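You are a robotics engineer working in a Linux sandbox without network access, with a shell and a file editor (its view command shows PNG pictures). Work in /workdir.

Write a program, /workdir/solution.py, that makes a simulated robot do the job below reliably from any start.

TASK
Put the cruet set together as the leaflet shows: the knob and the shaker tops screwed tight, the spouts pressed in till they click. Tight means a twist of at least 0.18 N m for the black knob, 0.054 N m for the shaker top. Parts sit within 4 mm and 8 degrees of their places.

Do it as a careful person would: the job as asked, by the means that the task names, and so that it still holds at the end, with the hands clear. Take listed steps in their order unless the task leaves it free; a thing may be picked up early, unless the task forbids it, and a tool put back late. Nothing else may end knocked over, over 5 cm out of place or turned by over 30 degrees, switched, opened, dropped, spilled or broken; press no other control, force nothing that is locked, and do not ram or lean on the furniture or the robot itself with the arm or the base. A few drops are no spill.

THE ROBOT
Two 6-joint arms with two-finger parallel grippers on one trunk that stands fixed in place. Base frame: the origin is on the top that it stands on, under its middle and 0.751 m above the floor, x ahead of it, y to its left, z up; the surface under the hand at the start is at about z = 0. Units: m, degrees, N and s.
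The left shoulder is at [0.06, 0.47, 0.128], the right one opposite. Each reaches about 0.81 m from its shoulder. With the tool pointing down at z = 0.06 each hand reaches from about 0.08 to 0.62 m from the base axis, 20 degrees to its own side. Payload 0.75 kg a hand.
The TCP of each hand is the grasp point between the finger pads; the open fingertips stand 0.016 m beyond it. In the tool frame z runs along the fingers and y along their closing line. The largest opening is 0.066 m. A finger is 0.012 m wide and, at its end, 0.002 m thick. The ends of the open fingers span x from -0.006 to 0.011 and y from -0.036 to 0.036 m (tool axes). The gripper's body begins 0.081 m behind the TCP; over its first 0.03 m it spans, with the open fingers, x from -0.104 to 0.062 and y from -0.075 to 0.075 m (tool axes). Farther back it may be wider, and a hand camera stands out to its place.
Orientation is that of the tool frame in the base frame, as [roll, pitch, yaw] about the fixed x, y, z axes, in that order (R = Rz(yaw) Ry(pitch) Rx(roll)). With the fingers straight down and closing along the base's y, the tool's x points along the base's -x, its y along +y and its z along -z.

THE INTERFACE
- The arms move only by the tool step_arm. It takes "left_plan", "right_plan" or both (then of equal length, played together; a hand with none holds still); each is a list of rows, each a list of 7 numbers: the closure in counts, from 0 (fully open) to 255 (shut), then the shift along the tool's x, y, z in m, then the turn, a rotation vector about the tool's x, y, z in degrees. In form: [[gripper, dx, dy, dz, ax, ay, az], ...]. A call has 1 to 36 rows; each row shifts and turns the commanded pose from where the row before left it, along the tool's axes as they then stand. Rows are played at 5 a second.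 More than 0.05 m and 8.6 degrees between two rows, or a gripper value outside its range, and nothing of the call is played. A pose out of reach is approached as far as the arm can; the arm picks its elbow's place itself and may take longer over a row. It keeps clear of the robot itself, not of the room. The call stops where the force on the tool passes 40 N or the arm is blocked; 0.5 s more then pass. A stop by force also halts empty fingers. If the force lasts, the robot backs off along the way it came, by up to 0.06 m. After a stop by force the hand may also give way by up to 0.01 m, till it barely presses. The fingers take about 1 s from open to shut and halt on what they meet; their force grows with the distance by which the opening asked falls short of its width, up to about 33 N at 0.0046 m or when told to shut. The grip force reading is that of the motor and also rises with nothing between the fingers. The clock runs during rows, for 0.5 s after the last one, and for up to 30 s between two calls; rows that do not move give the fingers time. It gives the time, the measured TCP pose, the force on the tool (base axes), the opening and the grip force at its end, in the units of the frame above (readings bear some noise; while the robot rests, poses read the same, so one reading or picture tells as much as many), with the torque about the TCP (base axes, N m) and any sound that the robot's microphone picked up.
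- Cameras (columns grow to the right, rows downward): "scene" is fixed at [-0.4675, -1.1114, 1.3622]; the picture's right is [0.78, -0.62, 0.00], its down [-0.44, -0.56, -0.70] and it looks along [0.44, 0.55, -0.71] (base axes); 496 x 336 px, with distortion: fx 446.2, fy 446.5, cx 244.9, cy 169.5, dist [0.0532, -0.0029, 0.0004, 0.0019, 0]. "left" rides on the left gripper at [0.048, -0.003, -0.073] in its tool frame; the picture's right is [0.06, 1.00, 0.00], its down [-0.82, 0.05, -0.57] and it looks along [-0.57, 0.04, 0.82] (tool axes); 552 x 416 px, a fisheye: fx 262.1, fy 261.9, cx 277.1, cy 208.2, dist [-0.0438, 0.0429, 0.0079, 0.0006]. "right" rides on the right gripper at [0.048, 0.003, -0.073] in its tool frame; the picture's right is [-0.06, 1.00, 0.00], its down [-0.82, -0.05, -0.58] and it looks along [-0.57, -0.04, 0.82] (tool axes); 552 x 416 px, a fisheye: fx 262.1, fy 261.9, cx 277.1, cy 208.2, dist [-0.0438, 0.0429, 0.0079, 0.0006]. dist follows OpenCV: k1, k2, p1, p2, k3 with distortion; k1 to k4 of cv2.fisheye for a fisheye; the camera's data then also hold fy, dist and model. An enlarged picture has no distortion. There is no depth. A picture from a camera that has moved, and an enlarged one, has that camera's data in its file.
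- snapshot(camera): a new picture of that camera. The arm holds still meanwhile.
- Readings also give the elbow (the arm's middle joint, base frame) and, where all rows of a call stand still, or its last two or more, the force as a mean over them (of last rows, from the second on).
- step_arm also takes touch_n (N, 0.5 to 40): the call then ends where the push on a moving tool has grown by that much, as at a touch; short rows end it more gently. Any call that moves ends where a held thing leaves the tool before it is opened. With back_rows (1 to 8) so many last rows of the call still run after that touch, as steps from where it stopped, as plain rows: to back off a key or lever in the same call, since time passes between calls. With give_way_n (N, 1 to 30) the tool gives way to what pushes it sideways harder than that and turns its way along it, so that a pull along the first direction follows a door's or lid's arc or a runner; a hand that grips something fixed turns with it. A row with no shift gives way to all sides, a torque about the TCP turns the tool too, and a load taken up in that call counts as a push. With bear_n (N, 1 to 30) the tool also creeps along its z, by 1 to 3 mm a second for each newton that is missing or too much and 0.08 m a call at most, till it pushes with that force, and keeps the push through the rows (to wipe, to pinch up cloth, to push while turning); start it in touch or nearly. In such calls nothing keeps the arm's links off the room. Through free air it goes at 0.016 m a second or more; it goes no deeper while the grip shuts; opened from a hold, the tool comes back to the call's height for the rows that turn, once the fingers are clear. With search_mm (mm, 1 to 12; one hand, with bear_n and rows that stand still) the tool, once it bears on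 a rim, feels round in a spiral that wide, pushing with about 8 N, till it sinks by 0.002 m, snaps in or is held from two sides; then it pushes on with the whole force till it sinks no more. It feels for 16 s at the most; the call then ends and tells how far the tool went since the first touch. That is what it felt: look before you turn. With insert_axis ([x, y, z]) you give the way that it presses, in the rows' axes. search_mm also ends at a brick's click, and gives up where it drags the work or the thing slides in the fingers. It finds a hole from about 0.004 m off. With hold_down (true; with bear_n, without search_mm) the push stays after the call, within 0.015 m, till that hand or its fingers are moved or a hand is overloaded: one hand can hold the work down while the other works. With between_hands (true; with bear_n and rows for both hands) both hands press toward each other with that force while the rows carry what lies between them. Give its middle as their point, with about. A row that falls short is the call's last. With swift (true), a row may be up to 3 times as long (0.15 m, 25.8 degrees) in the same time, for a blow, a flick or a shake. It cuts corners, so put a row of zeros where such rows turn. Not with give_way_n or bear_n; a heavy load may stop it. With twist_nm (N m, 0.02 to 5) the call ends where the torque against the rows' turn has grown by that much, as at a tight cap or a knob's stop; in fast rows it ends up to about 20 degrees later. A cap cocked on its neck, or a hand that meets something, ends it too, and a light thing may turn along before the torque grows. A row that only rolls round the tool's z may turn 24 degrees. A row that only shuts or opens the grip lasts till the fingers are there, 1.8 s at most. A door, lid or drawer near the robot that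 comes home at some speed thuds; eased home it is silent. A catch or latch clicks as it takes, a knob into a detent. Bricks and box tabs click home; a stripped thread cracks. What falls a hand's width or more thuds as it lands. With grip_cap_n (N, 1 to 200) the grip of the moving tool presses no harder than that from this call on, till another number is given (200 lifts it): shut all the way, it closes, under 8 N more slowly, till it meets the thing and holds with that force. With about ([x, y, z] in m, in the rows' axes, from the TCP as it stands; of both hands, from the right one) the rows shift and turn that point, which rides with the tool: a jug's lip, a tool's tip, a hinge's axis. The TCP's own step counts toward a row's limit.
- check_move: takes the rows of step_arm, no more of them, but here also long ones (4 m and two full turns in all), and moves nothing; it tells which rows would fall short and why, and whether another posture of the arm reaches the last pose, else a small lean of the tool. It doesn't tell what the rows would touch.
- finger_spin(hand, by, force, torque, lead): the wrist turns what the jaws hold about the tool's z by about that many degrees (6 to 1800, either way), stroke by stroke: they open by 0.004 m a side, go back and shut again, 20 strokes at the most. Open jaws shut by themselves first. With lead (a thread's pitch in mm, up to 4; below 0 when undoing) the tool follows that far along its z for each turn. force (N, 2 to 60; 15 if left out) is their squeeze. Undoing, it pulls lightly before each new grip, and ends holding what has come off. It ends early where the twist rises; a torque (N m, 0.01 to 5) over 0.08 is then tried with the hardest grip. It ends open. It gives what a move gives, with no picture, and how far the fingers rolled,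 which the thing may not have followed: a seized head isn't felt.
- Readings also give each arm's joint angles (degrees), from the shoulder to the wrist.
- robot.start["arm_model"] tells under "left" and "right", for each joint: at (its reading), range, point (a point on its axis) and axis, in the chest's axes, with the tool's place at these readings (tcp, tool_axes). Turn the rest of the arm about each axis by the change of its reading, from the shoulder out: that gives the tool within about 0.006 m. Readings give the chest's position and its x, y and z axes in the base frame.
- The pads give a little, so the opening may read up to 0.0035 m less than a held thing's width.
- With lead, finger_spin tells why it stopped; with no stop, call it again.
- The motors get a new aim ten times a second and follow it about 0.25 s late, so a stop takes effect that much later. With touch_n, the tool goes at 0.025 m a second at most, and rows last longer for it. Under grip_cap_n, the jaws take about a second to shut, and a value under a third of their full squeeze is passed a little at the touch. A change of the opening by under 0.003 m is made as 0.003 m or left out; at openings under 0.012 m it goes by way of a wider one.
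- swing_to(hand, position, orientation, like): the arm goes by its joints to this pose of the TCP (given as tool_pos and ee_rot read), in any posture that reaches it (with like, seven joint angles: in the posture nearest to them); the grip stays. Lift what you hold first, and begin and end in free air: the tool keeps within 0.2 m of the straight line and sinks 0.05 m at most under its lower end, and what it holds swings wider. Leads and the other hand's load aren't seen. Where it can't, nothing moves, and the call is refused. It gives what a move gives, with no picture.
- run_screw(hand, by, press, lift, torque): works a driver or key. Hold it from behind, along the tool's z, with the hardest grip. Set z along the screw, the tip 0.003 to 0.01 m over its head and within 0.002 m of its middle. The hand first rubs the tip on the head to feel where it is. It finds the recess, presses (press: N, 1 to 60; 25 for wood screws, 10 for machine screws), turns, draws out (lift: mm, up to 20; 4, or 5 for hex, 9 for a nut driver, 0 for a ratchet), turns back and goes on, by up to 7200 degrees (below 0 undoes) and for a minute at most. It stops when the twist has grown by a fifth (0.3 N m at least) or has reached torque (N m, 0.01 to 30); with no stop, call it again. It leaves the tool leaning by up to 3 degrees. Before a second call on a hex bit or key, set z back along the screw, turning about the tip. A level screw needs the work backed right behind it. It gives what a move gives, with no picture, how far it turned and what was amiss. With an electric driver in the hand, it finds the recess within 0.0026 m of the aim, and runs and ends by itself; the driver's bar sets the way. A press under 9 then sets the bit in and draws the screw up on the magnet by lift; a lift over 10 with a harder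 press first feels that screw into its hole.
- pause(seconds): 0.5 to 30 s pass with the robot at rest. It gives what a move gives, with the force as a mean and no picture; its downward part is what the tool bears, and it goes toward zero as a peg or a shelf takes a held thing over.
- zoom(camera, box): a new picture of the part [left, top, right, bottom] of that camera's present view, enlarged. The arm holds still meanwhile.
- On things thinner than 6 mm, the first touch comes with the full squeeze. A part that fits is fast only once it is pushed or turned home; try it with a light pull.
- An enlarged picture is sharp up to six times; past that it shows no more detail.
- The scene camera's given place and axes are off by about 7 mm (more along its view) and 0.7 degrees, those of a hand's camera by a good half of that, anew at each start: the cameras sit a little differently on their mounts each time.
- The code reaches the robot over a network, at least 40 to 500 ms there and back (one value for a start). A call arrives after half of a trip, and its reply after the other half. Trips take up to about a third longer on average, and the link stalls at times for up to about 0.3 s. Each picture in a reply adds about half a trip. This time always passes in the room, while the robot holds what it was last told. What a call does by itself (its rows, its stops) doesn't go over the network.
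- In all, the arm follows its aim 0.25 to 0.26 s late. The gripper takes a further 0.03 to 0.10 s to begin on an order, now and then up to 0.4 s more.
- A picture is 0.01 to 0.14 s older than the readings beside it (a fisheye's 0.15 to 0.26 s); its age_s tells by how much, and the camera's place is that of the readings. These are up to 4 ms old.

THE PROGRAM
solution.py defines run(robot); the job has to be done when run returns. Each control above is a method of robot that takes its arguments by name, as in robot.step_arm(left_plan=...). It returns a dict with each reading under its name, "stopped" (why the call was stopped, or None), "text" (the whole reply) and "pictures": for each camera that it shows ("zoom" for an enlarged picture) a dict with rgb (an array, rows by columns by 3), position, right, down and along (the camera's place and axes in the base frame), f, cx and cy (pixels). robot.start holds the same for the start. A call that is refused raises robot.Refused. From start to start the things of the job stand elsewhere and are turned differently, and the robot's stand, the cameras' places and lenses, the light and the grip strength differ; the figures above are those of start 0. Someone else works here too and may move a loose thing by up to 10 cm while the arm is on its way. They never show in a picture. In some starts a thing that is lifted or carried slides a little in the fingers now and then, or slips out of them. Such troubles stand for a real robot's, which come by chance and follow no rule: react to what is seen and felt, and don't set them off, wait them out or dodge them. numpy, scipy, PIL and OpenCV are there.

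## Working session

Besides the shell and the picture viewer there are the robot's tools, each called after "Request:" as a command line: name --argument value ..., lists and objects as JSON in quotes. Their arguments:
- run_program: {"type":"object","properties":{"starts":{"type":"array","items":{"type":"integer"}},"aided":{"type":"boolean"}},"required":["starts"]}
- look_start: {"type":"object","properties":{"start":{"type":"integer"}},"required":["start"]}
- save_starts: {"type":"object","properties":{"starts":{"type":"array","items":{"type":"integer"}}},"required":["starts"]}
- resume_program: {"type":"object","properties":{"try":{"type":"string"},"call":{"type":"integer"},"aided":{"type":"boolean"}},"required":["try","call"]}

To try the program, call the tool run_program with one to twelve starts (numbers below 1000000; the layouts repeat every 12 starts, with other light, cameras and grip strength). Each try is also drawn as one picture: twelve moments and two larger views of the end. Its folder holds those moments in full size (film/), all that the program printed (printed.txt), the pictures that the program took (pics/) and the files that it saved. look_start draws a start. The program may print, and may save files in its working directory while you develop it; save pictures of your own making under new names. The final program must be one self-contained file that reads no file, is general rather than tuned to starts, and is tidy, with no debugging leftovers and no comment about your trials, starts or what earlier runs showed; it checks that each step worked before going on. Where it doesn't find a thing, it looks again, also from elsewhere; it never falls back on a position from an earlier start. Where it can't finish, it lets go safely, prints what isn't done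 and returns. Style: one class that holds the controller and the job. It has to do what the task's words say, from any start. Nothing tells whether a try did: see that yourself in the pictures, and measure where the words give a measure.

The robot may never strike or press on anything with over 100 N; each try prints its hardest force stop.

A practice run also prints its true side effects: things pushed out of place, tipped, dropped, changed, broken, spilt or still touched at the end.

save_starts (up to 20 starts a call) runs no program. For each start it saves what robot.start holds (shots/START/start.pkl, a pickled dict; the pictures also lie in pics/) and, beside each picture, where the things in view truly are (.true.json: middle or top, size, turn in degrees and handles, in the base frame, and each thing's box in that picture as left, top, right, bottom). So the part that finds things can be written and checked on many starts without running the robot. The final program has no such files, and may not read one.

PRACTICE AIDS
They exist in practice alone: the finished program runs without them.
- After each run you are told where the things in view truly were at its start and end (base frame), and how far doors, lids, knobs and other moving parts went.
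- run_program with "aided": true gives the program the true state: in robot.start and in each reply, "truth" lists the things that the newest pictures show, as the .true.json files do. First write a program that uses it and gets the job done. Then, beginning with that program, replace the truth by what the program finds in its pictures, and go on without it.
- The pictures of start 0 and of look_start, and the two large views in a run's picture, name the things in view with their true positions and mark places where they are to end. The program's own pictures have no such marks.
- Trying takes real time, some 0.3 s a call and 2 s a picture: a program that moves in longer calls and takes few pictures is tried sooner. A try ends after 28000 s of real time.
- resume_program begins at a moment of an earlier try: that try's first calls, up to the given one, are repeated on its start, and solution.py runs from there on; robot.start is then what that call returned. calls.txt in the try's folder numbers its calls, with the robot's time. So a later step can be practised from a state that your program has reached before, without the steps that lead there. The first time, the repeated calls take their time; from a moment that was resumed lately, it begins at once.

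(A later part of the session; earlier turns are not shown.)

View /workdir/v/t.jpg

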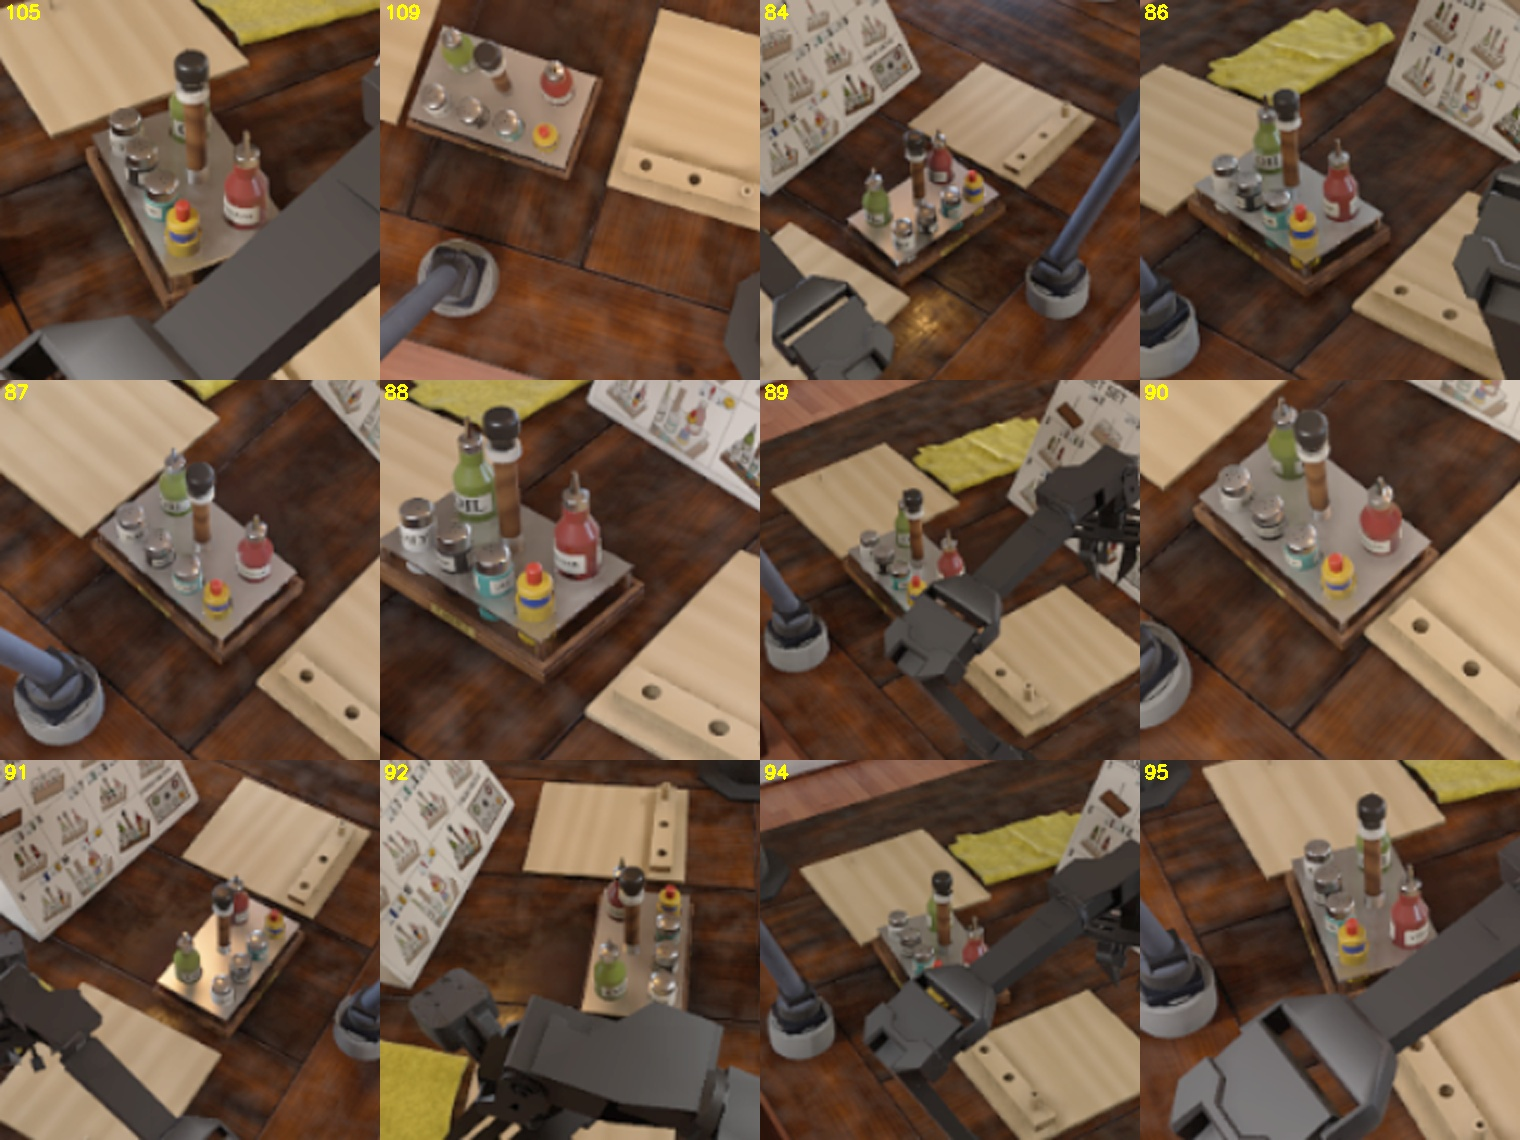

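Request:
run_program --starts '[112,113,114,115,116,117,118,119,120,121,122,123]'

```text
start 112: the program ran to its end; ended at 2695 s after 1271 calls; force stops 0; side effects: none; picture: runs/061_start112/film.png
truly, at the start (base frame, m): cruet stand middle [0.286, 0.013, 0.091], turned 90.0 degrees; holed rack middle [0.376, 0.29, 0.036], turned -90.0 degrees; wooden stem middle [0.274, 0.39, 0.058], turned -90.0 degrees; white collar middle [0.269, 0.325, 0.015], turned -90.0 degrees; oil bottle middle [0.416, -0.091, 0.022], turned -179.0 degrees; vinegar bottle middle [0.39, -0.459, 0.022], turned -2.0 degrees; salt caster middle [0.315, -0.171, 0.044], turned -46.0 degrees; pepper caster middle [0.309, -0.27, 0.044], turned -90.0 degrees; sugar caster middle [0.278, -0.352, 0.044], turned 51.0 degrees; mustard pot middle [0.337, -0.325, 0.033], turned -178.0 degrees; blue liner middle [0.25, 0.207, 0.037], turned 76.0 degrees; mustard lid middle [0.171, 0.145, 0.009], turned 139.0 degrees; mustard dipper middle [0.219, -0.34, 0.05], turned -90.0 degrees; black knob middle [0.269, 0.26, 0.027], turned -90.0 degrees; pouring spout middle [0.181, -0.246, 0.022], turned 82.0 degrees; pouring spout middle [0.116, -0.288, 0.012], turned -179.0 degrees
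truly, at the end (base frame, m): cruet stand middle [0.258, 0.007, 0.091], turned -93.0 degrees; holed rack middle [0.258, 0.008, 0.04], turned -93.0 degrees; wooden stem middle [0.27, 0.006, 0.113], turned 91.0 degrees; white collar middle [0.27, 0.006, 0.166], turned -46.0 degrees; oil bottle middle [0.297, 0.077, 0.068], turned -12.0 degrees; vinegar bottle middle [0.289, -0.063, 0.068], turned 80.0 degrees; salt caster middle [0.223, 0.088, 0.048], turned 97.0 degrees; pepper caster middle [0.22, 0.035, 0.048], turned -106.0 degrees; sugar caster middle [0.218, -0.015, 0.048], turned -46.0 degrees; mustard pot middle [0.215, -0.069, 0.037], turned 131.0 degrees; blue liner middle [0.216, -0.069, 0.046], turned 41.0 degrees; mustard lid middle [0.216, -0.069, 0.074], turned 25.0 degrees; mustard dipper middle [0.216, -0.069, 0.078], turned -42.0 degrees; black knob middle [0.27, 0.007, 0.188], turned -86.0 degrees; pouring spout middle [0.289, -0.063, 0.134], turned -100.0 degrees; pouring spout middle [0.297, 0.077, 0.134], turned -22.0 degrees
Setback: the rack does not go into its place
Setback: the rack does not go into its place
The knob is tight at 0.45 N m.
Setback: the spout 1 was not gripped properly
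The top 1 is tight at 0.20 N m.
The top 2 is tight at 0.25 N m.
The top 3 is tight at 0.12 N m.
Setback: the lid does not go into its place

start 113: the program ran to its end; ended at 2609 s after 1163 calls; force stops 0; side effects: none; picture: runs/061_start113/film.png
truly, at the start (base frame, m): cruet stand middle [0.227, -0.022, 0.091], turned -169.0 degrees; holed rack middle [0.376, 0.29, 0.036], turned -90.0 degrees; wooden stem middle [0.274, 0.39, 0.058], turned -90.0 degrees; white collar middle [0.237, 0.431, 0.012], turned 90.0 degrees; oil bottle middle [0.445, -0.17, 0.064], turned 165.0 degrees; vinegar bottle middle [0.533, -0.403, 0.022], turned -117.0 degrees; salt caster middle [0.292, -0.195, 0.044], turned -110.0 degrees; pepper caster middle [0.309, -0.27, 0.044], turned -90.0 degrees; sugar caster middle [0.141, -0.275, 0.034], turned -10.0 degrees; mustard pot middle [0.369, -0.335, 0.033], turned -15.0 degrees; blue liner middle [0.211, 0.112, 0.014], turned 0.0 degrees; mustard lid middle [0.192, 0.199, 0.018], turned 73.0 degrees; mustard dipper middle [0.219, -0.34, 0.05], turned -90.0 degrees; black knob middle [0.269, 0.26, 0.027], turned -90.0 degrees; pouring spout middle [0.264, -0.359, 0.022], turned -16.0 degrees; pouring spout middle [0.16, -0.345, 0.011], turned 147.0 degrees
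truly, at the end (base frame, m): cruet stand middle [0.247, 0.021, 0.091], turned -88.0 degrees; holed rack middle [0.247, 0.021, 0.04], turned -88.0 degrees; wooden stem middle [0.259, 0.022, 0.113], turned -74.0 degrees; white collar middle [0.26, 0.021, 0.166], turned -30.0 degrees; oil bottle middle [0.28, 0.093, 0.068], turned 174.0 degrees; vinegar bottle middle [0.284, -0.047, 0.068], turned 36.0 degrees; salt caster middle [0.207, 0.099, 0.048], turned -169.0 degrees; pepper caster middle [0.207, 0.047, 0.048], turned -127.0 degrees; sugar caster middle [0.209, -0.005, 0.048], turned 143.0 degrees; mustard pot middle [0.212, -0.056, 0.037], turned -38.0 degrees; blue liner middle [0.212, -0.056, 0.046], turned 118.0 degrees; mustard lid middle [0.211, -0.056, 0.074], turned 8.0 degrees; mustard dipper middle [0.21, -0.057, 0.078], turned -29.0 degrees; black knob middle [0.259, 0.021, 0.188], turned -168.0 degrees; pouring spout middle [0.28, 0.093, 0.134], turned -26.0 degrees; pouring spout middle [0.284, -0.047, 0.134], turned 49.0 degrees
Setback: the liner is not where it was
The knob is tight at 0.46 N m.
The top 1 is tight at 0.14 N m.
The top 2 is tight at 0.13 N m.
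The top 3 is tight at 0.12 N m.

start 114: the program ran to its end; ended at 2579 s after 1163 calls; force stops 0; side effects: none; picture: runs/061_start114/film.png
truly, at the start (base frame, m): cruet stand middle [0.309, 0.0, 0.091], turned -90.0 degrees; holed rack middle [0.376, 0.29, 0.036], turned -90.0 degrees; wooden stem middle [0.274, 0.39, 0.058], turned -90.0 degrees; white collar middle [0.258, 0.282, 0.015], turned -91.0 degrees; oil bottle middle [0.434, -0.208, 0.064], turned 3.0 degrees; vinegar bottle middle [0.437, -0.372, 0.064], turned -140.0 degrees; salt caster middle [0.287, -0.2, 0.044], turned -105.0 degrees; pepper caster middle [0.345, -0.254, 0.044], turned 169.0 degrees; sugar caster middle [0.303, -0.339, 0.044], turned -94.0 degrees; mustard pot middle [0.399, -0.271, 0.033], turned -94.0 degrees; blue liner middle [0.274, 0.19, 0.037], turned -90.0 degrees; mustard lid middle [0.185, 0.204, 0.018], turned -39.0 degrees; mustard dipper middle [0.214, -0.327, 0.05], turned -94.0 degrees; black knob middle [0.173, 0.121, 0.017], turned -8.0 degrees; pouring spout middle [0.136, -0.262, 0.012], turned 11.0 degrees; pouring spout middle [0.249, -0.324, 0.022], turned 76.0 degrees
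truly, at the end (base frame, m): cruet stand middle [0.242, -0.019, 0.091], turned -96.0 degrees; holed rack middle [0.243, -0.018, 0.04], turned -96.0 degrees; wooden stem middle [0.254, -0.019, 0.113], turned -68.0 degrees; oil bottle middle [0.282, 0.049, 0.068], turned 17.0 degrees; vinegar bottle middle [0.269, -0.092, 0.068], turned -41.0 degrees; salt caster middle [0.211, 0.064, 0.048], turned -179.0 degrees; pepper caster middle [0.207, 0.01, 0.048], turned 164.0 degrees; sugar caster middle [0.202, -0.041, 0.048], turned 71.0 degrees; mustard pot middle [0.197, -0.093, 0.037], turned -140.0 degrees; blue liner middle [0.198, -0.093, 0.046], turned -140.0 degrees; mustard lid middle [0.198, -0.093, 0.074], turned -25.0 degrees; mustard dipper middle [0.197, -0.093, 0.078], turned -57.0 degrees; black knob middle [0.254, -0.02, 0.188], turned -56.0 degrees; pouring spout middle [0.269, -0.092, 0.134], turned -28.0 degrees; shaker top middle [0.211, 0.064, 0.081], turned 94.0 degrees; shaker top middle [0.207, 0.01, 0.081], turned -31.0 degrees
The knob is tight at 0.33 N m.
The top 1 is tight at 0.12 N m.
The top 2 is tight at 0.25 N m.
The top 3 is tight at 0.13 N m.

start 115: the program ran to its end; ended at 2550 s after 1132 calls; force stops 0; side effects: none; picture: runs/061_start115/film.png
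truly, at the start (base frame, m): cruet stand middle [0.352, -0.019, 0.091], turned -177.0 degrees; holed rack middle [0.376, 0.29, 0.036], turned -90.0 degrees; wooden stem middle [0.274, 0.39, 0.058], turned -90.0 degrees; white collar middle [0.28, 0.316, 0.015], turned -1.0 degrees; oil bottle middle [0.43, -0.182, 0.064], turned -113.0 degrees; vinegar bottle middle [0.343, -0.459, 0.022], turned -4.0 degrees; salt caster middle [0.422, -0.32, 0.044], turned 110.0 degrees; pepper caster middle [0.303, -0.258, 0.044], turned -88.0 degrees; sugar caster middle [0.271, -0.325, 0.044], turned -63.0 degrees; mustard pot middle [0.425, -0.256, 0.033], turned -171.0 degrees; blue liner middle [0.274, 0.19, 0.037], turned -90.0 degrees; mustard lid middle [0.18, 0.187, 0.018], turned -71.0 degrees; mustard dipper middle [0.219, -0.34, 0.05], turned -90.0 degrees; black knob middle [0.269, 0.26, 0.027], turned -90.0 degrees; pouring spout middle [0.219, -0.2, 0.038], turned -90.0 degrees; pouring spout middle [0.161, -0.247, 0.016], turned -90.0 degrees
truly, at the end (base frame, m): cruet stand middle [0.251, 0.007, 0.091], turned -92.0 degrees; holed rack middle [0.251, 0.006, 0.04], turned -92.0 degrees; wooden stem middle [0.263, 0.006, 0.113], turned 155.0 degrees; white collar middle [0.263, 0.006, 0.166], turned 28.0 degrees; oil bottle middle [0.289, 0.076, 0.068], turned -100.0 degrees; vinegar bottle middle [0.283, -0.064, 0.068], turned 100.0 degrees; salt caster middle [0.216, 0.087, 0.048], turned 80.0 degrees; pepper caster middle [0.214, 0.035, 0.048], turned 45.0 degrees; sugar caster middle [0.213, -0.017, 0.048], turned 158.0 degrees; mustard pot middle [0.209, -0.07, 0.037], turned -142.0 degrees; blue liner middle [0.209, -0.07, 0.046], turned -106.0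 degrees; mustard lid middle [0.21, -0.068, 0.074], turned -100.0 degrees; mustard dipper middle [0.211, -0.067, 0.078], turned -28.0 degrees; black knob middle [0.263, 0.006, 0.188], turned -65.0 degrees; pouring spout middle [0.283, -0.064, 0.134], turned -90.0 degrees; pouring spout middle [0.289, 0.076, 0.134], turned -158.0 degrees
The knob is tight at 0.36 N m.
The top 1 is tight at 0.19 N m.
The top 2 is tight at 0.14 N m.
The top 3 is tight at 0.10 N m.

start 116: the program ran to its end; ended at 4116 s after 1584 calls; force stops 0; side effects: none; picture: runs/061_start116/film.png
truly, at the start (base frame, m): cruet stand middle [0.325, -0.028, 0.091], turned 3.0 degrees; holed rack middle [0.376, 0.29, 0.036], turned -90.0 degrees; wooden stem middle [0.274, 0.39, 0.058], turned -90.0 degrees; white collar middle [0.269, 0.325, 0.015], turned -90.0 degrees; oil bottle middle [0.437, -0.18, 0.064], turned -179.0 degrees; vinegar bottle middle [0.427, -0.347, 0.064], turned 121.0 degrees; salt caster middle [0.336, -0.126, 0.03], turned 169.0 degrees; pepper caster middle [0.323, -0.259, 0.044], turned -37.0 degrees; sugar caster middle [0.315, -0.316, 0.044], turned -92.0 degrees; mustard pot middle [0.399, -0.27, 0.033], turned -90.0 degrees; blue liner middle [0.234, 0.169, 0.037], turned 18.0 degrees; mustard lid middle [0.187, 0.157, 0.018], turned 178.0 degrees; mustard dipper middle [0.219, -0.34, 0.05], turned -90.0 degrees; black knob middle [0.269, 0.26, 0.027], turned -90.0 degrees; pouring spout middle [0.257, -0.267, 0.022], turned 108.0 degrees; pouring spout middle [0.182, -0.286, 0.022], turned -110.0 degrees
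truly, at the end (base frame, m): cruet stand middle [0.239, 0.022, 0.091], turned -89.0 degrees; holed rack middle [0.239, 0.023, 0.04], turned -89.0 degrees; wooden stem middle [0.252, 0.023, 0.113], turned 163.0 degrees; white collar middle [0.251, 0.023, 0.166], turned -56.0 degrees; oil bottle middle [0.271, 0.095, 0.068], turned -157.0 degrees; vinegar bottle middle [0.275, -0.048, 0.068], turned -137.0 degrees; salt caster middle [0.292, -0.19, 0.044], turned 13.0 degrees; pepper caster middle [0.323, -0.259, 0.044], turned -37.0 degrees; sugar caster middle [0.315, -0.316, 0.044], turned -92.0 degrees; mustard pot middle [0.399, -0.27, 0.033], turned -90.0 degrees; blue liner middle [0.234, 0.169, 0.037], turned 18.0 degrees; mustard lid middle [0.187, 0.157, 0.018], turned 179.0 degrees; mustard dipper middle [0.219, -0.34, 0.05], turned -90.0 degrees; black knob middle [0.251, 0.023, 0.188], turned -77.0 degrees; pouring spout middle [0.25, -0.269, 0.022], turned -165.0 degrees; shaker top middle [0.21, 0.374, 0.019], turned 171.0 degrees
The knob is tight at 0.37 N m.
Setback: there is no way to grip the spout 1
Setback: the spout 1 is nowhere to be seen
Setback: there is no way to grip the spout 1
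Setback: there is no way to grip the spout 1
Setback: there is no way to grip the spout 1
Setback: there is no way to grip the spout 1
Setback: there is no way to grip the spout 1
Setback: the spout 1 is nowhere to be seen
Giving up (too many setbacks). Not in place: spout 1, spout 2, salt, pepper, sugar, top 1, top 2, top 3, pot, liner, lid, dipper.

start 117: the program ran to its end; ended at 2615 s after 1265 calls; force stops 0; side effects: none; picture: runs/061_start117/film.png
truly, at the start (base frame, m): cruet stand middle [0.335, 0.007, 0.091], turned 167.0 degrees; holed rack middle [0.376, 0.29, 0.036], turned -90.0 degrees; wooden stem middle [0.274, 0.39, 0.058], turned -90.0 degrees; white collar middle [0.269, 0.325, 0.015], turned -90.0 degrees; oil bottle middle [0.396, -0.234, 0.064], turned -35.0 degrees; vinegar bottle middle [0.425, -0.309, 0.064], turned 22.0 degrees; salt caster middle [0.298, -0.438, 0.018], turned -1.0 degrees; pepper caster middle [0.399, -0.384, 0.044], turned 30.0 degrees; sugar caster middle [0.304, -0.303, 0.044], turned 95.0 degrees; mustard pot middle [0.464, -0.143, 0.027], turned 25.0 degrees; blue liner middle [0.233, 0.183, 0.037], turned 19.0 degrees; mustard lid middle [0.17, 0.205, 0.013], turned 52.0 degrees; mustard dipper middle [0.219, -0.34, 0.05], turned -90.0 degrees; black knob middle [0.269, 0.26, 0.027], turned -90.0 degrees; pouring spout middle [0.265, -0.212, 0.022], turned 29.0 degrees; pouring spout middle [0.171, -0.339, 0.013], turned -139.0 degrees
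truly, at the end (base frame, m): cruet stand middle [0.251, -0.016, 0.091], turned -97.0 degrees; holed rack middle [0.251, -0.016, 0.04], turned -97.0 degrees; wooden stem middle [0.263, -0.017, 0.113], turned -71.0 degrees; white collar middle [0.263, -0.018, 0.166], turned 155.0 degrees; oil bottle middle [0.294, 0.05, 0.068], turned -30.0 degrees; vinegar bottle middle [0.277, -0.089, 0.068], turned 55.0 degrees; salt caster middle [0.224, 0.065, 0.048], turned -75.0 degrees; pepper caster middle [0.215, 0.015, 0.048], turned 151.0 degrees; sugar caster middle [0.209, -0.036, 0.048], turned 54.0 degrees; mustard pot middle [0.205, -0.088, 0.037], turned 25.0 degrees; blue liner middle [0.205, -0.088, 0.046], turned -28.0 degrees; mustard lid middle [0.205, -0.089, 0.074], turned 106.0 degrees; mustard dipper middle [0.204, -0.089, 0.078], turned -36.0 degrees; black knob middle [0.263, -0.017, 0.188], turned 171.0 degrees; pouring spout middle [0.277, -0.089, 0.134], turned 149.0 degrees; pouring spout middle [0.294, 0.05, 0.134], turned -177.0 degrees
The knob is tight at 0.40 N m.
The top 1 is tight at 0.16 N m.
The top 2 is tight at 0.12 N m.
The top 3 is tight at 0.13 N m.
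Setback: the lid is not where it was
Setback: the lid cannot be seen over its place
Setback: the lid cannot be seen over its place

start 118: the program ran to its end; ended at 2680 s after 1271 calls; force stops 0; side effects: none; picture: runs/061_start118/film.png
truly, at the start (base frame, m): cruet stand middle [0.253, -0.004, 0.091], turned 155.0 degrees; holed rack middle [0.376, 0.29, 0.036], turned -90.0 degrees; wooden stem middle [0.274, 0.39, 0.058], turned -90.0 degrees; white collar middle [0.269, 0.325, 0.015], turned -90.0 degrees; oil bottle middle [0.38, -0.264, 0.064], turned 164.0 degrees; vinegar bottle middle [0.354, -0.171, 0.064], turned 94.0 degrees; salt caster middle [0.499, -0.172, 0.018], turned -92.0 degrees; pepper caster middle [0.321, -0.283, 0.044], turned -175.0 degrees; sugar caster middle [0.309, -0.345, 0.044], turned -90.0 degrees; mustard pot middle [0.495, -0.289, 0.018], turned 84.0 degrees; blue liner middle [0.274, 0.19, 0.037], turned -90.0 degrees; mustard lid middle [0.209, 0.19, 0.018], turned -90.0 degrees; mustard dipper middle [0.219, -0.34, 0.05], turned -90.0 degrees; black knob middle [0.269, 0.26, 0.027], turned -90.0 degrees; pouring spout middle [0.261, -0.289, 0.022], turned 164.0 degrees; pouring spout middle [0.122, -0.289, 0.012], turned -54.0 degrees
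truly, at the end (base frame, m): cruet stand middle [0.272, 0.025, 0.091], turned -103.0 degrees; holed rack middle [0.272, 0.026, 0.04], turned -103.0 degrees; wooden stem middle [0.284, 0.023, 0.113], turned -91.0 degrees; white collar middle [0.284, 0.022, 0.166], turned 159.0 degrees; oil bottle middle [0.321, 0.085, 0.068], turned 177.0 degrees; vinegar bottle middle [0.289, -0.051, 0.068], turned 107.0 degrees; salt caster middle [0.252, 0.111, 0.048], turned -17.0 degrees; pepper caster middle [0.242, 0.058, 0.048], turned -22.0 degrees; sugar caster middle [0.229, 0.009, 0.048], turned 72.0 degrees; mustard pot middle [0.219, -0.043, 0.037], turned 41.0 degrees; blue liner middle [0.219, -0.043, 0.047], turned -102.0 degrees; mustard lid middle [0.22, -0.043, 0.075], turned -94.0 degrees; mustard dipper middle [0.22, -0.042, 0.079], turned -28.0 degrees; black knob middle [0.284, 0.022, 0.188], turned -83.0 degrees; pouring spout middle [0.289, -0.051, 0.134], turned -30.0 degrees; pouring spout middle [0.321, 0.085, 0.134], turned -69.0 degrees
The knob is tight at 0.40 N m.
The top 1 is tight at 0.09 N m.
The top 2 is tight at 0.13 N m.
Setback: the top 3 is not where it was
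The top 3 is tight at 0.29 N m.

start 119: the program ran to its end; ended at 2605 s after 1174 calls; force stops 0; side effects: none; picture: runs/061_start119/film.png
truly, at the start (base frame, m): cruet stand middle [0.225, 0.011, 0.091], turned 20.0 degrees; holed rack middle [0.376, 0.29, 0.036], turned -90.0 degrees; wooden stem middle [0.274, 0.39, 0.058], turned -90.0 degrees; white collar middle [0.269, 0.325, 0.015], turned -90.0 degrees; oil bottle middle [0.399, -0.195, 0.064], turned -90.0 degrees; vinegar bottle middle [0.38, -0.363, 0.064], turned 177.0 degrees; salt caster middle [0.316, -0.159, 0.044], turned -160.0 degrees; pepper caster middle [0.335, -0.227, 0.044], turned -75.0 degrees; sugar caster middle [0.283, -0.326, 0.044], turned -7.0 degrees; mustard pot middle [0.398, -0.248, 0.033], turned 90.0 degrees; blue liner middle [0.413, 0.107, 0.014], turned 179.0 degrees; mustard lid middle [0.169, 0.165, 0.012], turned 59.0 degrees; mustard dipper middle [0.219, -0.34, 0.05], turned -90.0 degrees; black knob middle [0.258, 0.235, 0.027], turned 74.0 degrees; pouring spout middle [0.148, -0.219, 0.012], turned 122.0 degrees; pouring spout middle [0.157, -0.323, 0.012], turned -147.0 degrees
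truly, at the end (base frame, m): cruet stand middle [0.247, 0.017, 0.091], turned -120.0 degrees; holed rack middle [0.247, 0.016, 0.04], turned -120.0 degrees; wooden stem middle [0.258, 0.01, 0.113], turned 130.0 degrees; white collar middle [0.258, 0.01, 0.166], turned 151.0 degrees; oil bottle middle [0.313, 0.061, 0.068], turned -57.0 degrees; vinegar bottle middle [0.242, -0.061, 0.068], turned -155.0 degrees; salt caster middle [0.253, 0.104, 0.048], turned 169.0 degrees; pepper caster middle [0.226, 0.059, 0.048], turned -107.0 degrees; sugar caster middle [0.201, 0.015, 0.048], turned -83.0 degrees; mustard pot middle [0.176, -0.033, 0.037], turned -6.0 degrees; blue liner middle [0.176, -0.033, 0.046], turned -156.0 degrees; mustard lid middle [0.176, -0.033, 0.074], turned 94.0 degrees; mustard dipper middle [0.176, -0.033, 0.078], turned -69.0 degrees; black knob middle [0.258, 0.011, 0.188], turned 34.0 degrees; pouring spout middle [0.242, -0.061, 0.134], turned 137.0 degrees; pouring spout middle [0.313, 0.061, 0.134], turned -83.0 degrees
Setback: the left arm was stopped: stopped in row 8 (left hand): the held thing left the tool; the commanded pose is now the measured one
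The knob is tight at 0.44 N m.
The top 1 is tight at 0.16 N m.
The top 2 is tight at 0.11 N m.
The top 3 is tight at 0.15 N m.
Setback: the pot cannot be seen over its place

start 120: the program ran to its end; ended at 2904 s after 1207 calls; force stops 0; side effects: none; picture: runs/061_start120/film.png
truly, at the start (base frame, m): cruet stand middle [0.282, 0.007, 0.091], turned -92.0 degrees; holed rack middle [0.376, 0.29, 0.036], turned -90.0 degrees; wooden stem middle [0.274, 0.39, 0.058], turned -90.0 degrees; white collar middle [0.269, 0.325, 0.015], turned -90.0 degrees; oil bottle middle [0.419, -0.165, 0.064], turned 56.0 degrees; vinegar bottle middle [0.437, -0.453, 0.022], turned -177.0 degrees; salt caster middle [0.339, -0.18, 0.044], turned -75.0 degrees; pepper caster middle [0.324, -0.256, 0.044], turned 153.0 degrees; sugar caster middle [0.12, -0.344, 0.018], turned -87.0 degrees; mustard pot middle [0.49, -0.246, 0.018], turned -88.0 degrees; blue liner middle [0.257, 0.211, 0.037], turned 113.0 degrees; mustard lid middle [0.205, 0.168, 0.018], turned -93.0 degrees; mustard dipper middle [0.219, -0.34, 0.05], turned -90.0 degrees; black knob middle [0.269, 0.26, 0.027], turned -90.0 degrees; pouring spout middle [0.285, -0.339, 0.022], turned -114.0 degrees; pouring spout middle [0.251, -0.241, 0.022], turned 102.0 degrees
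truly, at the end (base frame, m): cruet stand middle [0.261, 0.018, 0.091], turned -93.0 degrees; holed rack middle [0.261, 0.018, 0.04], turned -93.0 degrees; wooden stem middle [0.273, 0.018, 0.113], turned 104.0 degrees; white collar middle [0.273, 0.018, 0.166], turned 99.0 degrees; oil bottle middle [0.3, 0.088, 0.068], turned 96.0 degrees; vinegar bottle middle [0.292, -0.054, 0.068], turned -173.0 degrees; salt caster middle [0.228, 0.097, 0.048], turned 52.0 degrees; pepper caster middle [0.223, 0.047, 0.048], turned 151.0 degrees; sugar caster middle [0.221, -0.008, 0.048], turned -131.0 degrees; mustard pot middle [0.221, -0.059, 0.037], turned -78.0 degrees; blue liner middle [0.22, -0.059, 0.046], turned 73.0 degrees; mustard lid middle [0.22, -0.059, 0.074], turned -112.0 degrees; mustard dipper middle [0.221, -0.059, 0.078], turned -39.0 degrees; black knob middle [0.273, 0.018, 0.188], turned -70.0 degrees; pouring spout middle [0.292, -0.054, 0.134], turned -140.0 degrees; shaker top middle [0.223, 0.047, 0.081], turned 31.0 degrees
The knob is tight at 0.39 N m.
The top 1 is tight at 0.13 N m.
The top 2 is tight at 0.19 N m.
Setback: the top 2 does not sit in its place
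The top 2 is tight at 0.10 N m.
The top 3 is tight at 0.12 N m.

start 121: the program ran to its end; ended at 2535 s after 1154 calls; force stops 0; side effects: none; picture: runs/061_start121/film.png
truly, at the start (base frame, m): cruet stand middle [0.335, -0.004, 0.091], turned -163.0 degrees; holed rack middle [0.376, 0.29, 0.036], turned -90.0 degrees; wooden stem middle [0.274, 0.39, 0.058], turned -90.0 degrees; white collar middle [0.269, 0.325, 0.015], turned -90.0 degrees; oil bottle middle [0.353, -0.172, 0.064], turned -134.0 degrees; vinegar bottle middle [0.418, -0.348, 0.064], turned 60.0 degrees; salt caster middle [0.271, -0.201, 0.044], turned 145.0 degrees; pepper caster middle [0.309, -0.27, 0.044], turned -90.0 degrees; sugar caster middle [0.299, -0.336, 0.044], turned -114.0 degrees; mustard pot middle [0.365, -0.278, 0.033], turned -49.0 degrees; blue liner middle [0.256, 0.185, 0.037], turned -23.0 degrees; mustard lid middle [0.171, 0.198, 0.013], turned -78.0 degrees; mustard dipper middle [0.219, -0.34, 0.05], turned -90.0 degrees; black knob middle [0.269, 0.26, 0.027], turned -90.0 degrees; pouring spout middle [0.177, -0.253, 0.022], turned -141.0 degrees; pouring spout middle [0.132, -0.282, 0.012], turned 179.0 degrees
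truly, at the end (base frame, m): cruet stand middle [0.25, 0.013, 0.091], turned -95.0 degrees; holed rack middle [0.251, 0.014, 0.04], turned -96.0 degrees; wooden stem middle [0.263, 0.011, 0.113], turned 152.0 degrees; white collar middle [0.263, 0.011, 0.166], turned -49.0 degrees; oil bottle middle [0.293, 0.081, 0.068], turned -177.0 degrees; vinegar bottle middle [0.277, -0.058, 0.068], turned 93.0 degrees; salt caster middle [0.221, 0.096, 0.048], turned 123.0 degrees; pepper caster middle [0.214, 0.042, 0.048], turned 43.0 degrees; sugar caster middle [0.21, -0.009, 0.048], turned -157.0 degrees; mustard pot middle [0.204, -0.059, 0.037], turned -46.0 degrees; blue liner middle [0.205, -0.059, 0.046], turned -40.0 degrees; mustard lid middle [0.204, -0.059, 0.074], turned -18.0 degrees; mustard dipper middle [0.203, -0.059, 0.078], turned -30.0 degrees; black knob middle [0.262, 0.012, 0.188], turned -79.0 degrees; pouring spout middle [0.277, -0.058, 0.134], turned -53.0 degrees; pouring spout middle [0.293, 0.081, 0.134], turned 167.0 degrees
The knob is tight at 0.40 N m.
Setback: the vinegar is not where it was
The top 1 is tight at 0.18 N m.
The top 2 is tight at 0.14 N m.
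The top 3 is tight at 0.14 N m.

start 122: the program ran to its end; ended at 4464 s after 1831 calls; force stops 0; side effects: none; picture: runs/061_start122/film.png
truly, at the start (base frame, m): cruet stand middle [0.31, -0.005, 0.091], turned -91.0 degrees; holed rack middle [0.376, 0.29, 0.036], turned -90.0 degrees; wooden stem middle [0.274, 0.39, 0.058], turned -90.0 degrees; white collar middle [0.269, 0.325, 0.015], turned -90.0 degrees; oil bottle middle [0.429, -0.174, 0.064], turned -40.0 degrees; vinegar bottle middle [0.374, -0.46, 0.022], turned 4.0 degrees; salt caster middle [0.442, -0.348, 0.044], turned 52.0 degrees; pepper caster middle [0.309, -0.27, 0.044], turned -90.0 degrees; sugar caster middle [0.309, -0.345, 0.044], turned -90.0 degrees; mustard pot middle [0.343, -0.174, 0.033], turned 115.0 degrees; blue liner middle [0.245, 0.178, 0.037], turned 74.0 degrees; mustard lid middle [0.169, 0.148, 0.009], turned 55.0 degrees; mustard dipper middle [0.219, -0.34, 0.05], turned -90.0 degrees; black knob middle [0.269, 0.26, 0.027], turned -90.0 degrees; pouring spout middle [0.257, -0.276, 0.022], turned 69.0 degrees; pouring spout middle [0.146, -0.35, 0.012], turned 167.0 degrees
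truly, at the end (base frame, m): cruet stand middle [0.256, 0.019, 0.091], turned -99.0 degrees; holed rack middle [0.256, 0.019, 0.04], turned -99.0 degrees; oil bottle middle [0.3, 0.081, 0.068], turned 5.0 degrees; vinegar bottle middle [0.278, -0.057, 0.068], turned 60.0 degrees; pepper caster middle [0.221, 0.05, 0.049], turned 72.0 degrees; sugar caster middle [0.213, 0.001, 0.048], turned 22.0 degrees; mustard pot middle [0.343, -0.174, 0.033], turned 115.0 degrees; blue liner middle [0.245, 0.178, 0.037], turned 74.0 degrees; mustard lid middle [0.169, 0.148, 0.009], turned 55.0 degrees; mustard dipper middle [0.219, -0.34, 0.05], turned -90.0 degrees; shaker top middle [0.223, 0.051, 0.082], turned 168.0 degrees; shaker top middle [0.241, 0.021, 0.065], turned 132.0 degrees; wide board middle [0.314, 0.29, 0.015], turned -90.0 degrees; bottle board middle [0.314, -0.27, 0.027], turned -90.0 degrees; spray bottle trigger middle [0.41, -0.82, 0.225], turned to -0.0 degrees (shut 0.0, open 20.0); dirty fork middle [0.02, -0.625, 0.011], turned -8.0 degrees
truly, parts that move: spray bottle trigger turns from 0 (shut) to 20 (open) degrees: -0 at the start, -0 to -0 on the way, -0 at the end
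The knob is tight at 0.34 N m.
The top 1 is tight at 0.15 N m.
The top 2 is tight at 0.14 N m.
Setback: the top 3 is not where it was
Setback: the top 3 is nowhere to be seen
Setback: the top 3 is nowhere to be seen
Setback: the top 3 is not where it was
Setback: the top 3 is nowhere to be seen
The top 3 is tight at 0.24 N m.
Setback: the top 3 does not sit in its place
Setback: there is no way to grip the top 3
Setback: the top 3 is nowhere to be seen
Giving up (too many setbacks). Not in place: top 3, pot, liner, lid, dipper.

start 123: the program ran to its end; ended at 4628 s after 1777 calls; force stops 0; side effects: none; picture: runs/061_start123/film.png
truly, at the start (base frame, m): cruet stand middle [0.277, -0.002, 0.091], turned -177.0 degrees; holed rack middle [0.376, 0.29, 0.036], turned -90.0 degrees; wooden stem middle [0.274, 0.39, 0.058], turned -90.0 degrees; white collar middle [0.261, 0.338, 0.015], turned 42.0 degrees; oil bottle middle [0.344, -0.281, 0.064], turned -106.0 degrees; vinegar bottle middle [0.399, -0.345, 0.064], turned -90.0 degrees; salt caster middle [0.33, -0.18, 0.044], turned -137.0 degrees; pepper caster middle [0.432, -0.258, 0.044], turned 62.0 degrees; sugar caster middle [0.131, -0.326, 0.018], turned -92.0 degrees; mustard pot middle [0.337, -0.36, 0.033], turned -9.0 degrees; blue liner middle [0.272, 0.204, 0.037], turned -39.0 degrees; mustard lid middle [0.21, 0.163, 0.018], turned 120.0 degrees; mustard dipper middle [0.219, -0.34, 0.05], turned -90.0 degrees; black knob middle [0.269, 0.26, 0.027], turned -90.0 degrees; pouring spout middle [0.169, -0.245, 0.013], turned -130.0 degrees; pouring spout middle [0.252, -0.21, 0.022], turned 87.0 degrees
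truly, at the end (base frame, m): cruet stand middle [0.25, 0.016, 0.091], turned -95.0 degrees; holed rack middle [0.25, 0.016, 0.04], turned -94.0 degrees; wooden stem middle [0.262, 0.015, 0.113], turned 149.0 degrees; white collar middle [0.262, 0.015, 0.166], turned 78.0 degrees; oil bottle middle [0.288, 0.082, 0.068], turned -83.0 degrees; vinegar bottle middle [0.277, -0.057, 0.068], turned 9.0 degrees; salt caster middle [0.217, 0.099, 0.048], turned -14.0 degrees; pepper caster middle [0.213, 0.046, 0.048], turned 88.0 degrees; sugar caster middle [0.209, -0.006, 0.048], turned 89.0 degrees; mustard pot middle [0.205, -0.058, 0.037], turned -42.0 degrees; blue liner middle [0.205, -0.057, 0.046], turned -72.0 degrees; mustard lid middle [0.204, -0.056, 0.074], turned 90.0 degrees; mustard dipper middle [0.203, -0.055, 0.078], turned -36.0 degrees; black knob middle [0.262, 0.015, 0.188], turned -89.0 degrees; pouring spout middle [0.277, -0.057, 0.134], turned -171.0 degrees; pouring spout middle [0.288, 0.082, 0.134], turned -83.0 degrees
The knob is tight at 0.39 N m.
Setback: the pepper is nowhere to be seen
Setback: the pepper is nowhere to be seen
The top 1 is tight at 0.21 N m.
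The top 2 is tight at 0.08 N m.
The top 3 is tight at 0.13 N m.
```

```bash
cd /workdir && ls runs/061_start116 runs/061_start116/pics | head -30; cat mk.sh; cat xf.py; cat f.sh; cat mt.py; cat sm.sh
```

```text
runs/061_start116:
calls.txt
film
film.png
pics
printed.txt
solution.py

runs/061_start116/pics:
000_left.json
000_left.png
000_right.json
000_right.png
000_scene.json
000_scene.png
008_left.json
008_left.png
011_left.json
011_left.png
013_left.json
013_left.png
016_left.json
016_left.png
018_left.json
018_left.png
021_left.json
021_left.png
023_left.json
023_left.png
026_left.json
#!/bin/bash
# mk.sh [experiment.py] [checkpoint]
cd /workdir; cat src/[a-y]*.py dev.py $1 > solution.py
if [ -n "$2" ]; then realpath $2 > resume.txt; else rm -f resume.txt; fi
python3 -m py_compile solution.py
run = harness(Dev.assemble)
#!/bin/bash
# f.sh RUNDIR first last [hide] [width]
./lo.sh runs/$1 "${4:-register|steer}" | awk -v a=$2 -v b=$3 '/^\[/{n=substr($1,2)+0; if(n>=a && n<=b) print}' | sed 's/the commanded pose is now the measured one//g; s/stopped in row/row/g; s/ [0-9]*s c[0-9]*\]/]/; s/ sh \[.*//' | cut -c1-${5:-160}
# mt.py 'start:first-last[:tagregex]' ... -> v/t.jpg   (run number in env R, default last)
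import sys,glob,cv2,numpy as np,os,re
R=os.environ.get('R') or sorted(glob.glob('/workdir/runs/*'))[-1].split('/')[-1][:3]; ims=[]
for a in sys.argv[1:]:
    s,r,*t=a.split(':'); lo,hi=(list(map(int,r.split('-')))*2)[:2]
    ims+=[cv2.imread(f) for f in sorted(glob.glob(f'/workdir/runs/{R}_start{s}/tr/*.jpg')) if lo<=int(f.split('/')[-1][:4])<=hi and re.search((t or [''])[0],f.split('/')[-1])]
ims=ims[:24]; n=min(6,len(ims)); ims+=[0*ims[0]]*(-len(ims)%n)
cv2.imwrite('/workdir/v/t.jpg',np.vstack([np.hstack(ims[i:i+n]) for i in range(0,len(ims),n)]))
#!/bin/bash
# sm.sh RUN : the notable lines of all starts of a run
for r in $(ls -d runs/$1_* | sort -V); do echo "## $r"; grep -hE "${2:-SETBACK|STOP|SEARCH|WRONG|PARK|CRASH|Error|END|TIME CAP|SOUND.*(thud|crack)}" $r/out.txt | sed "s/\(right\|left\) joints allow a turn about the tool's z of: \[[^]]*\]//g" | cut -c1-${3:-170} | head -${4:-14}; done
```

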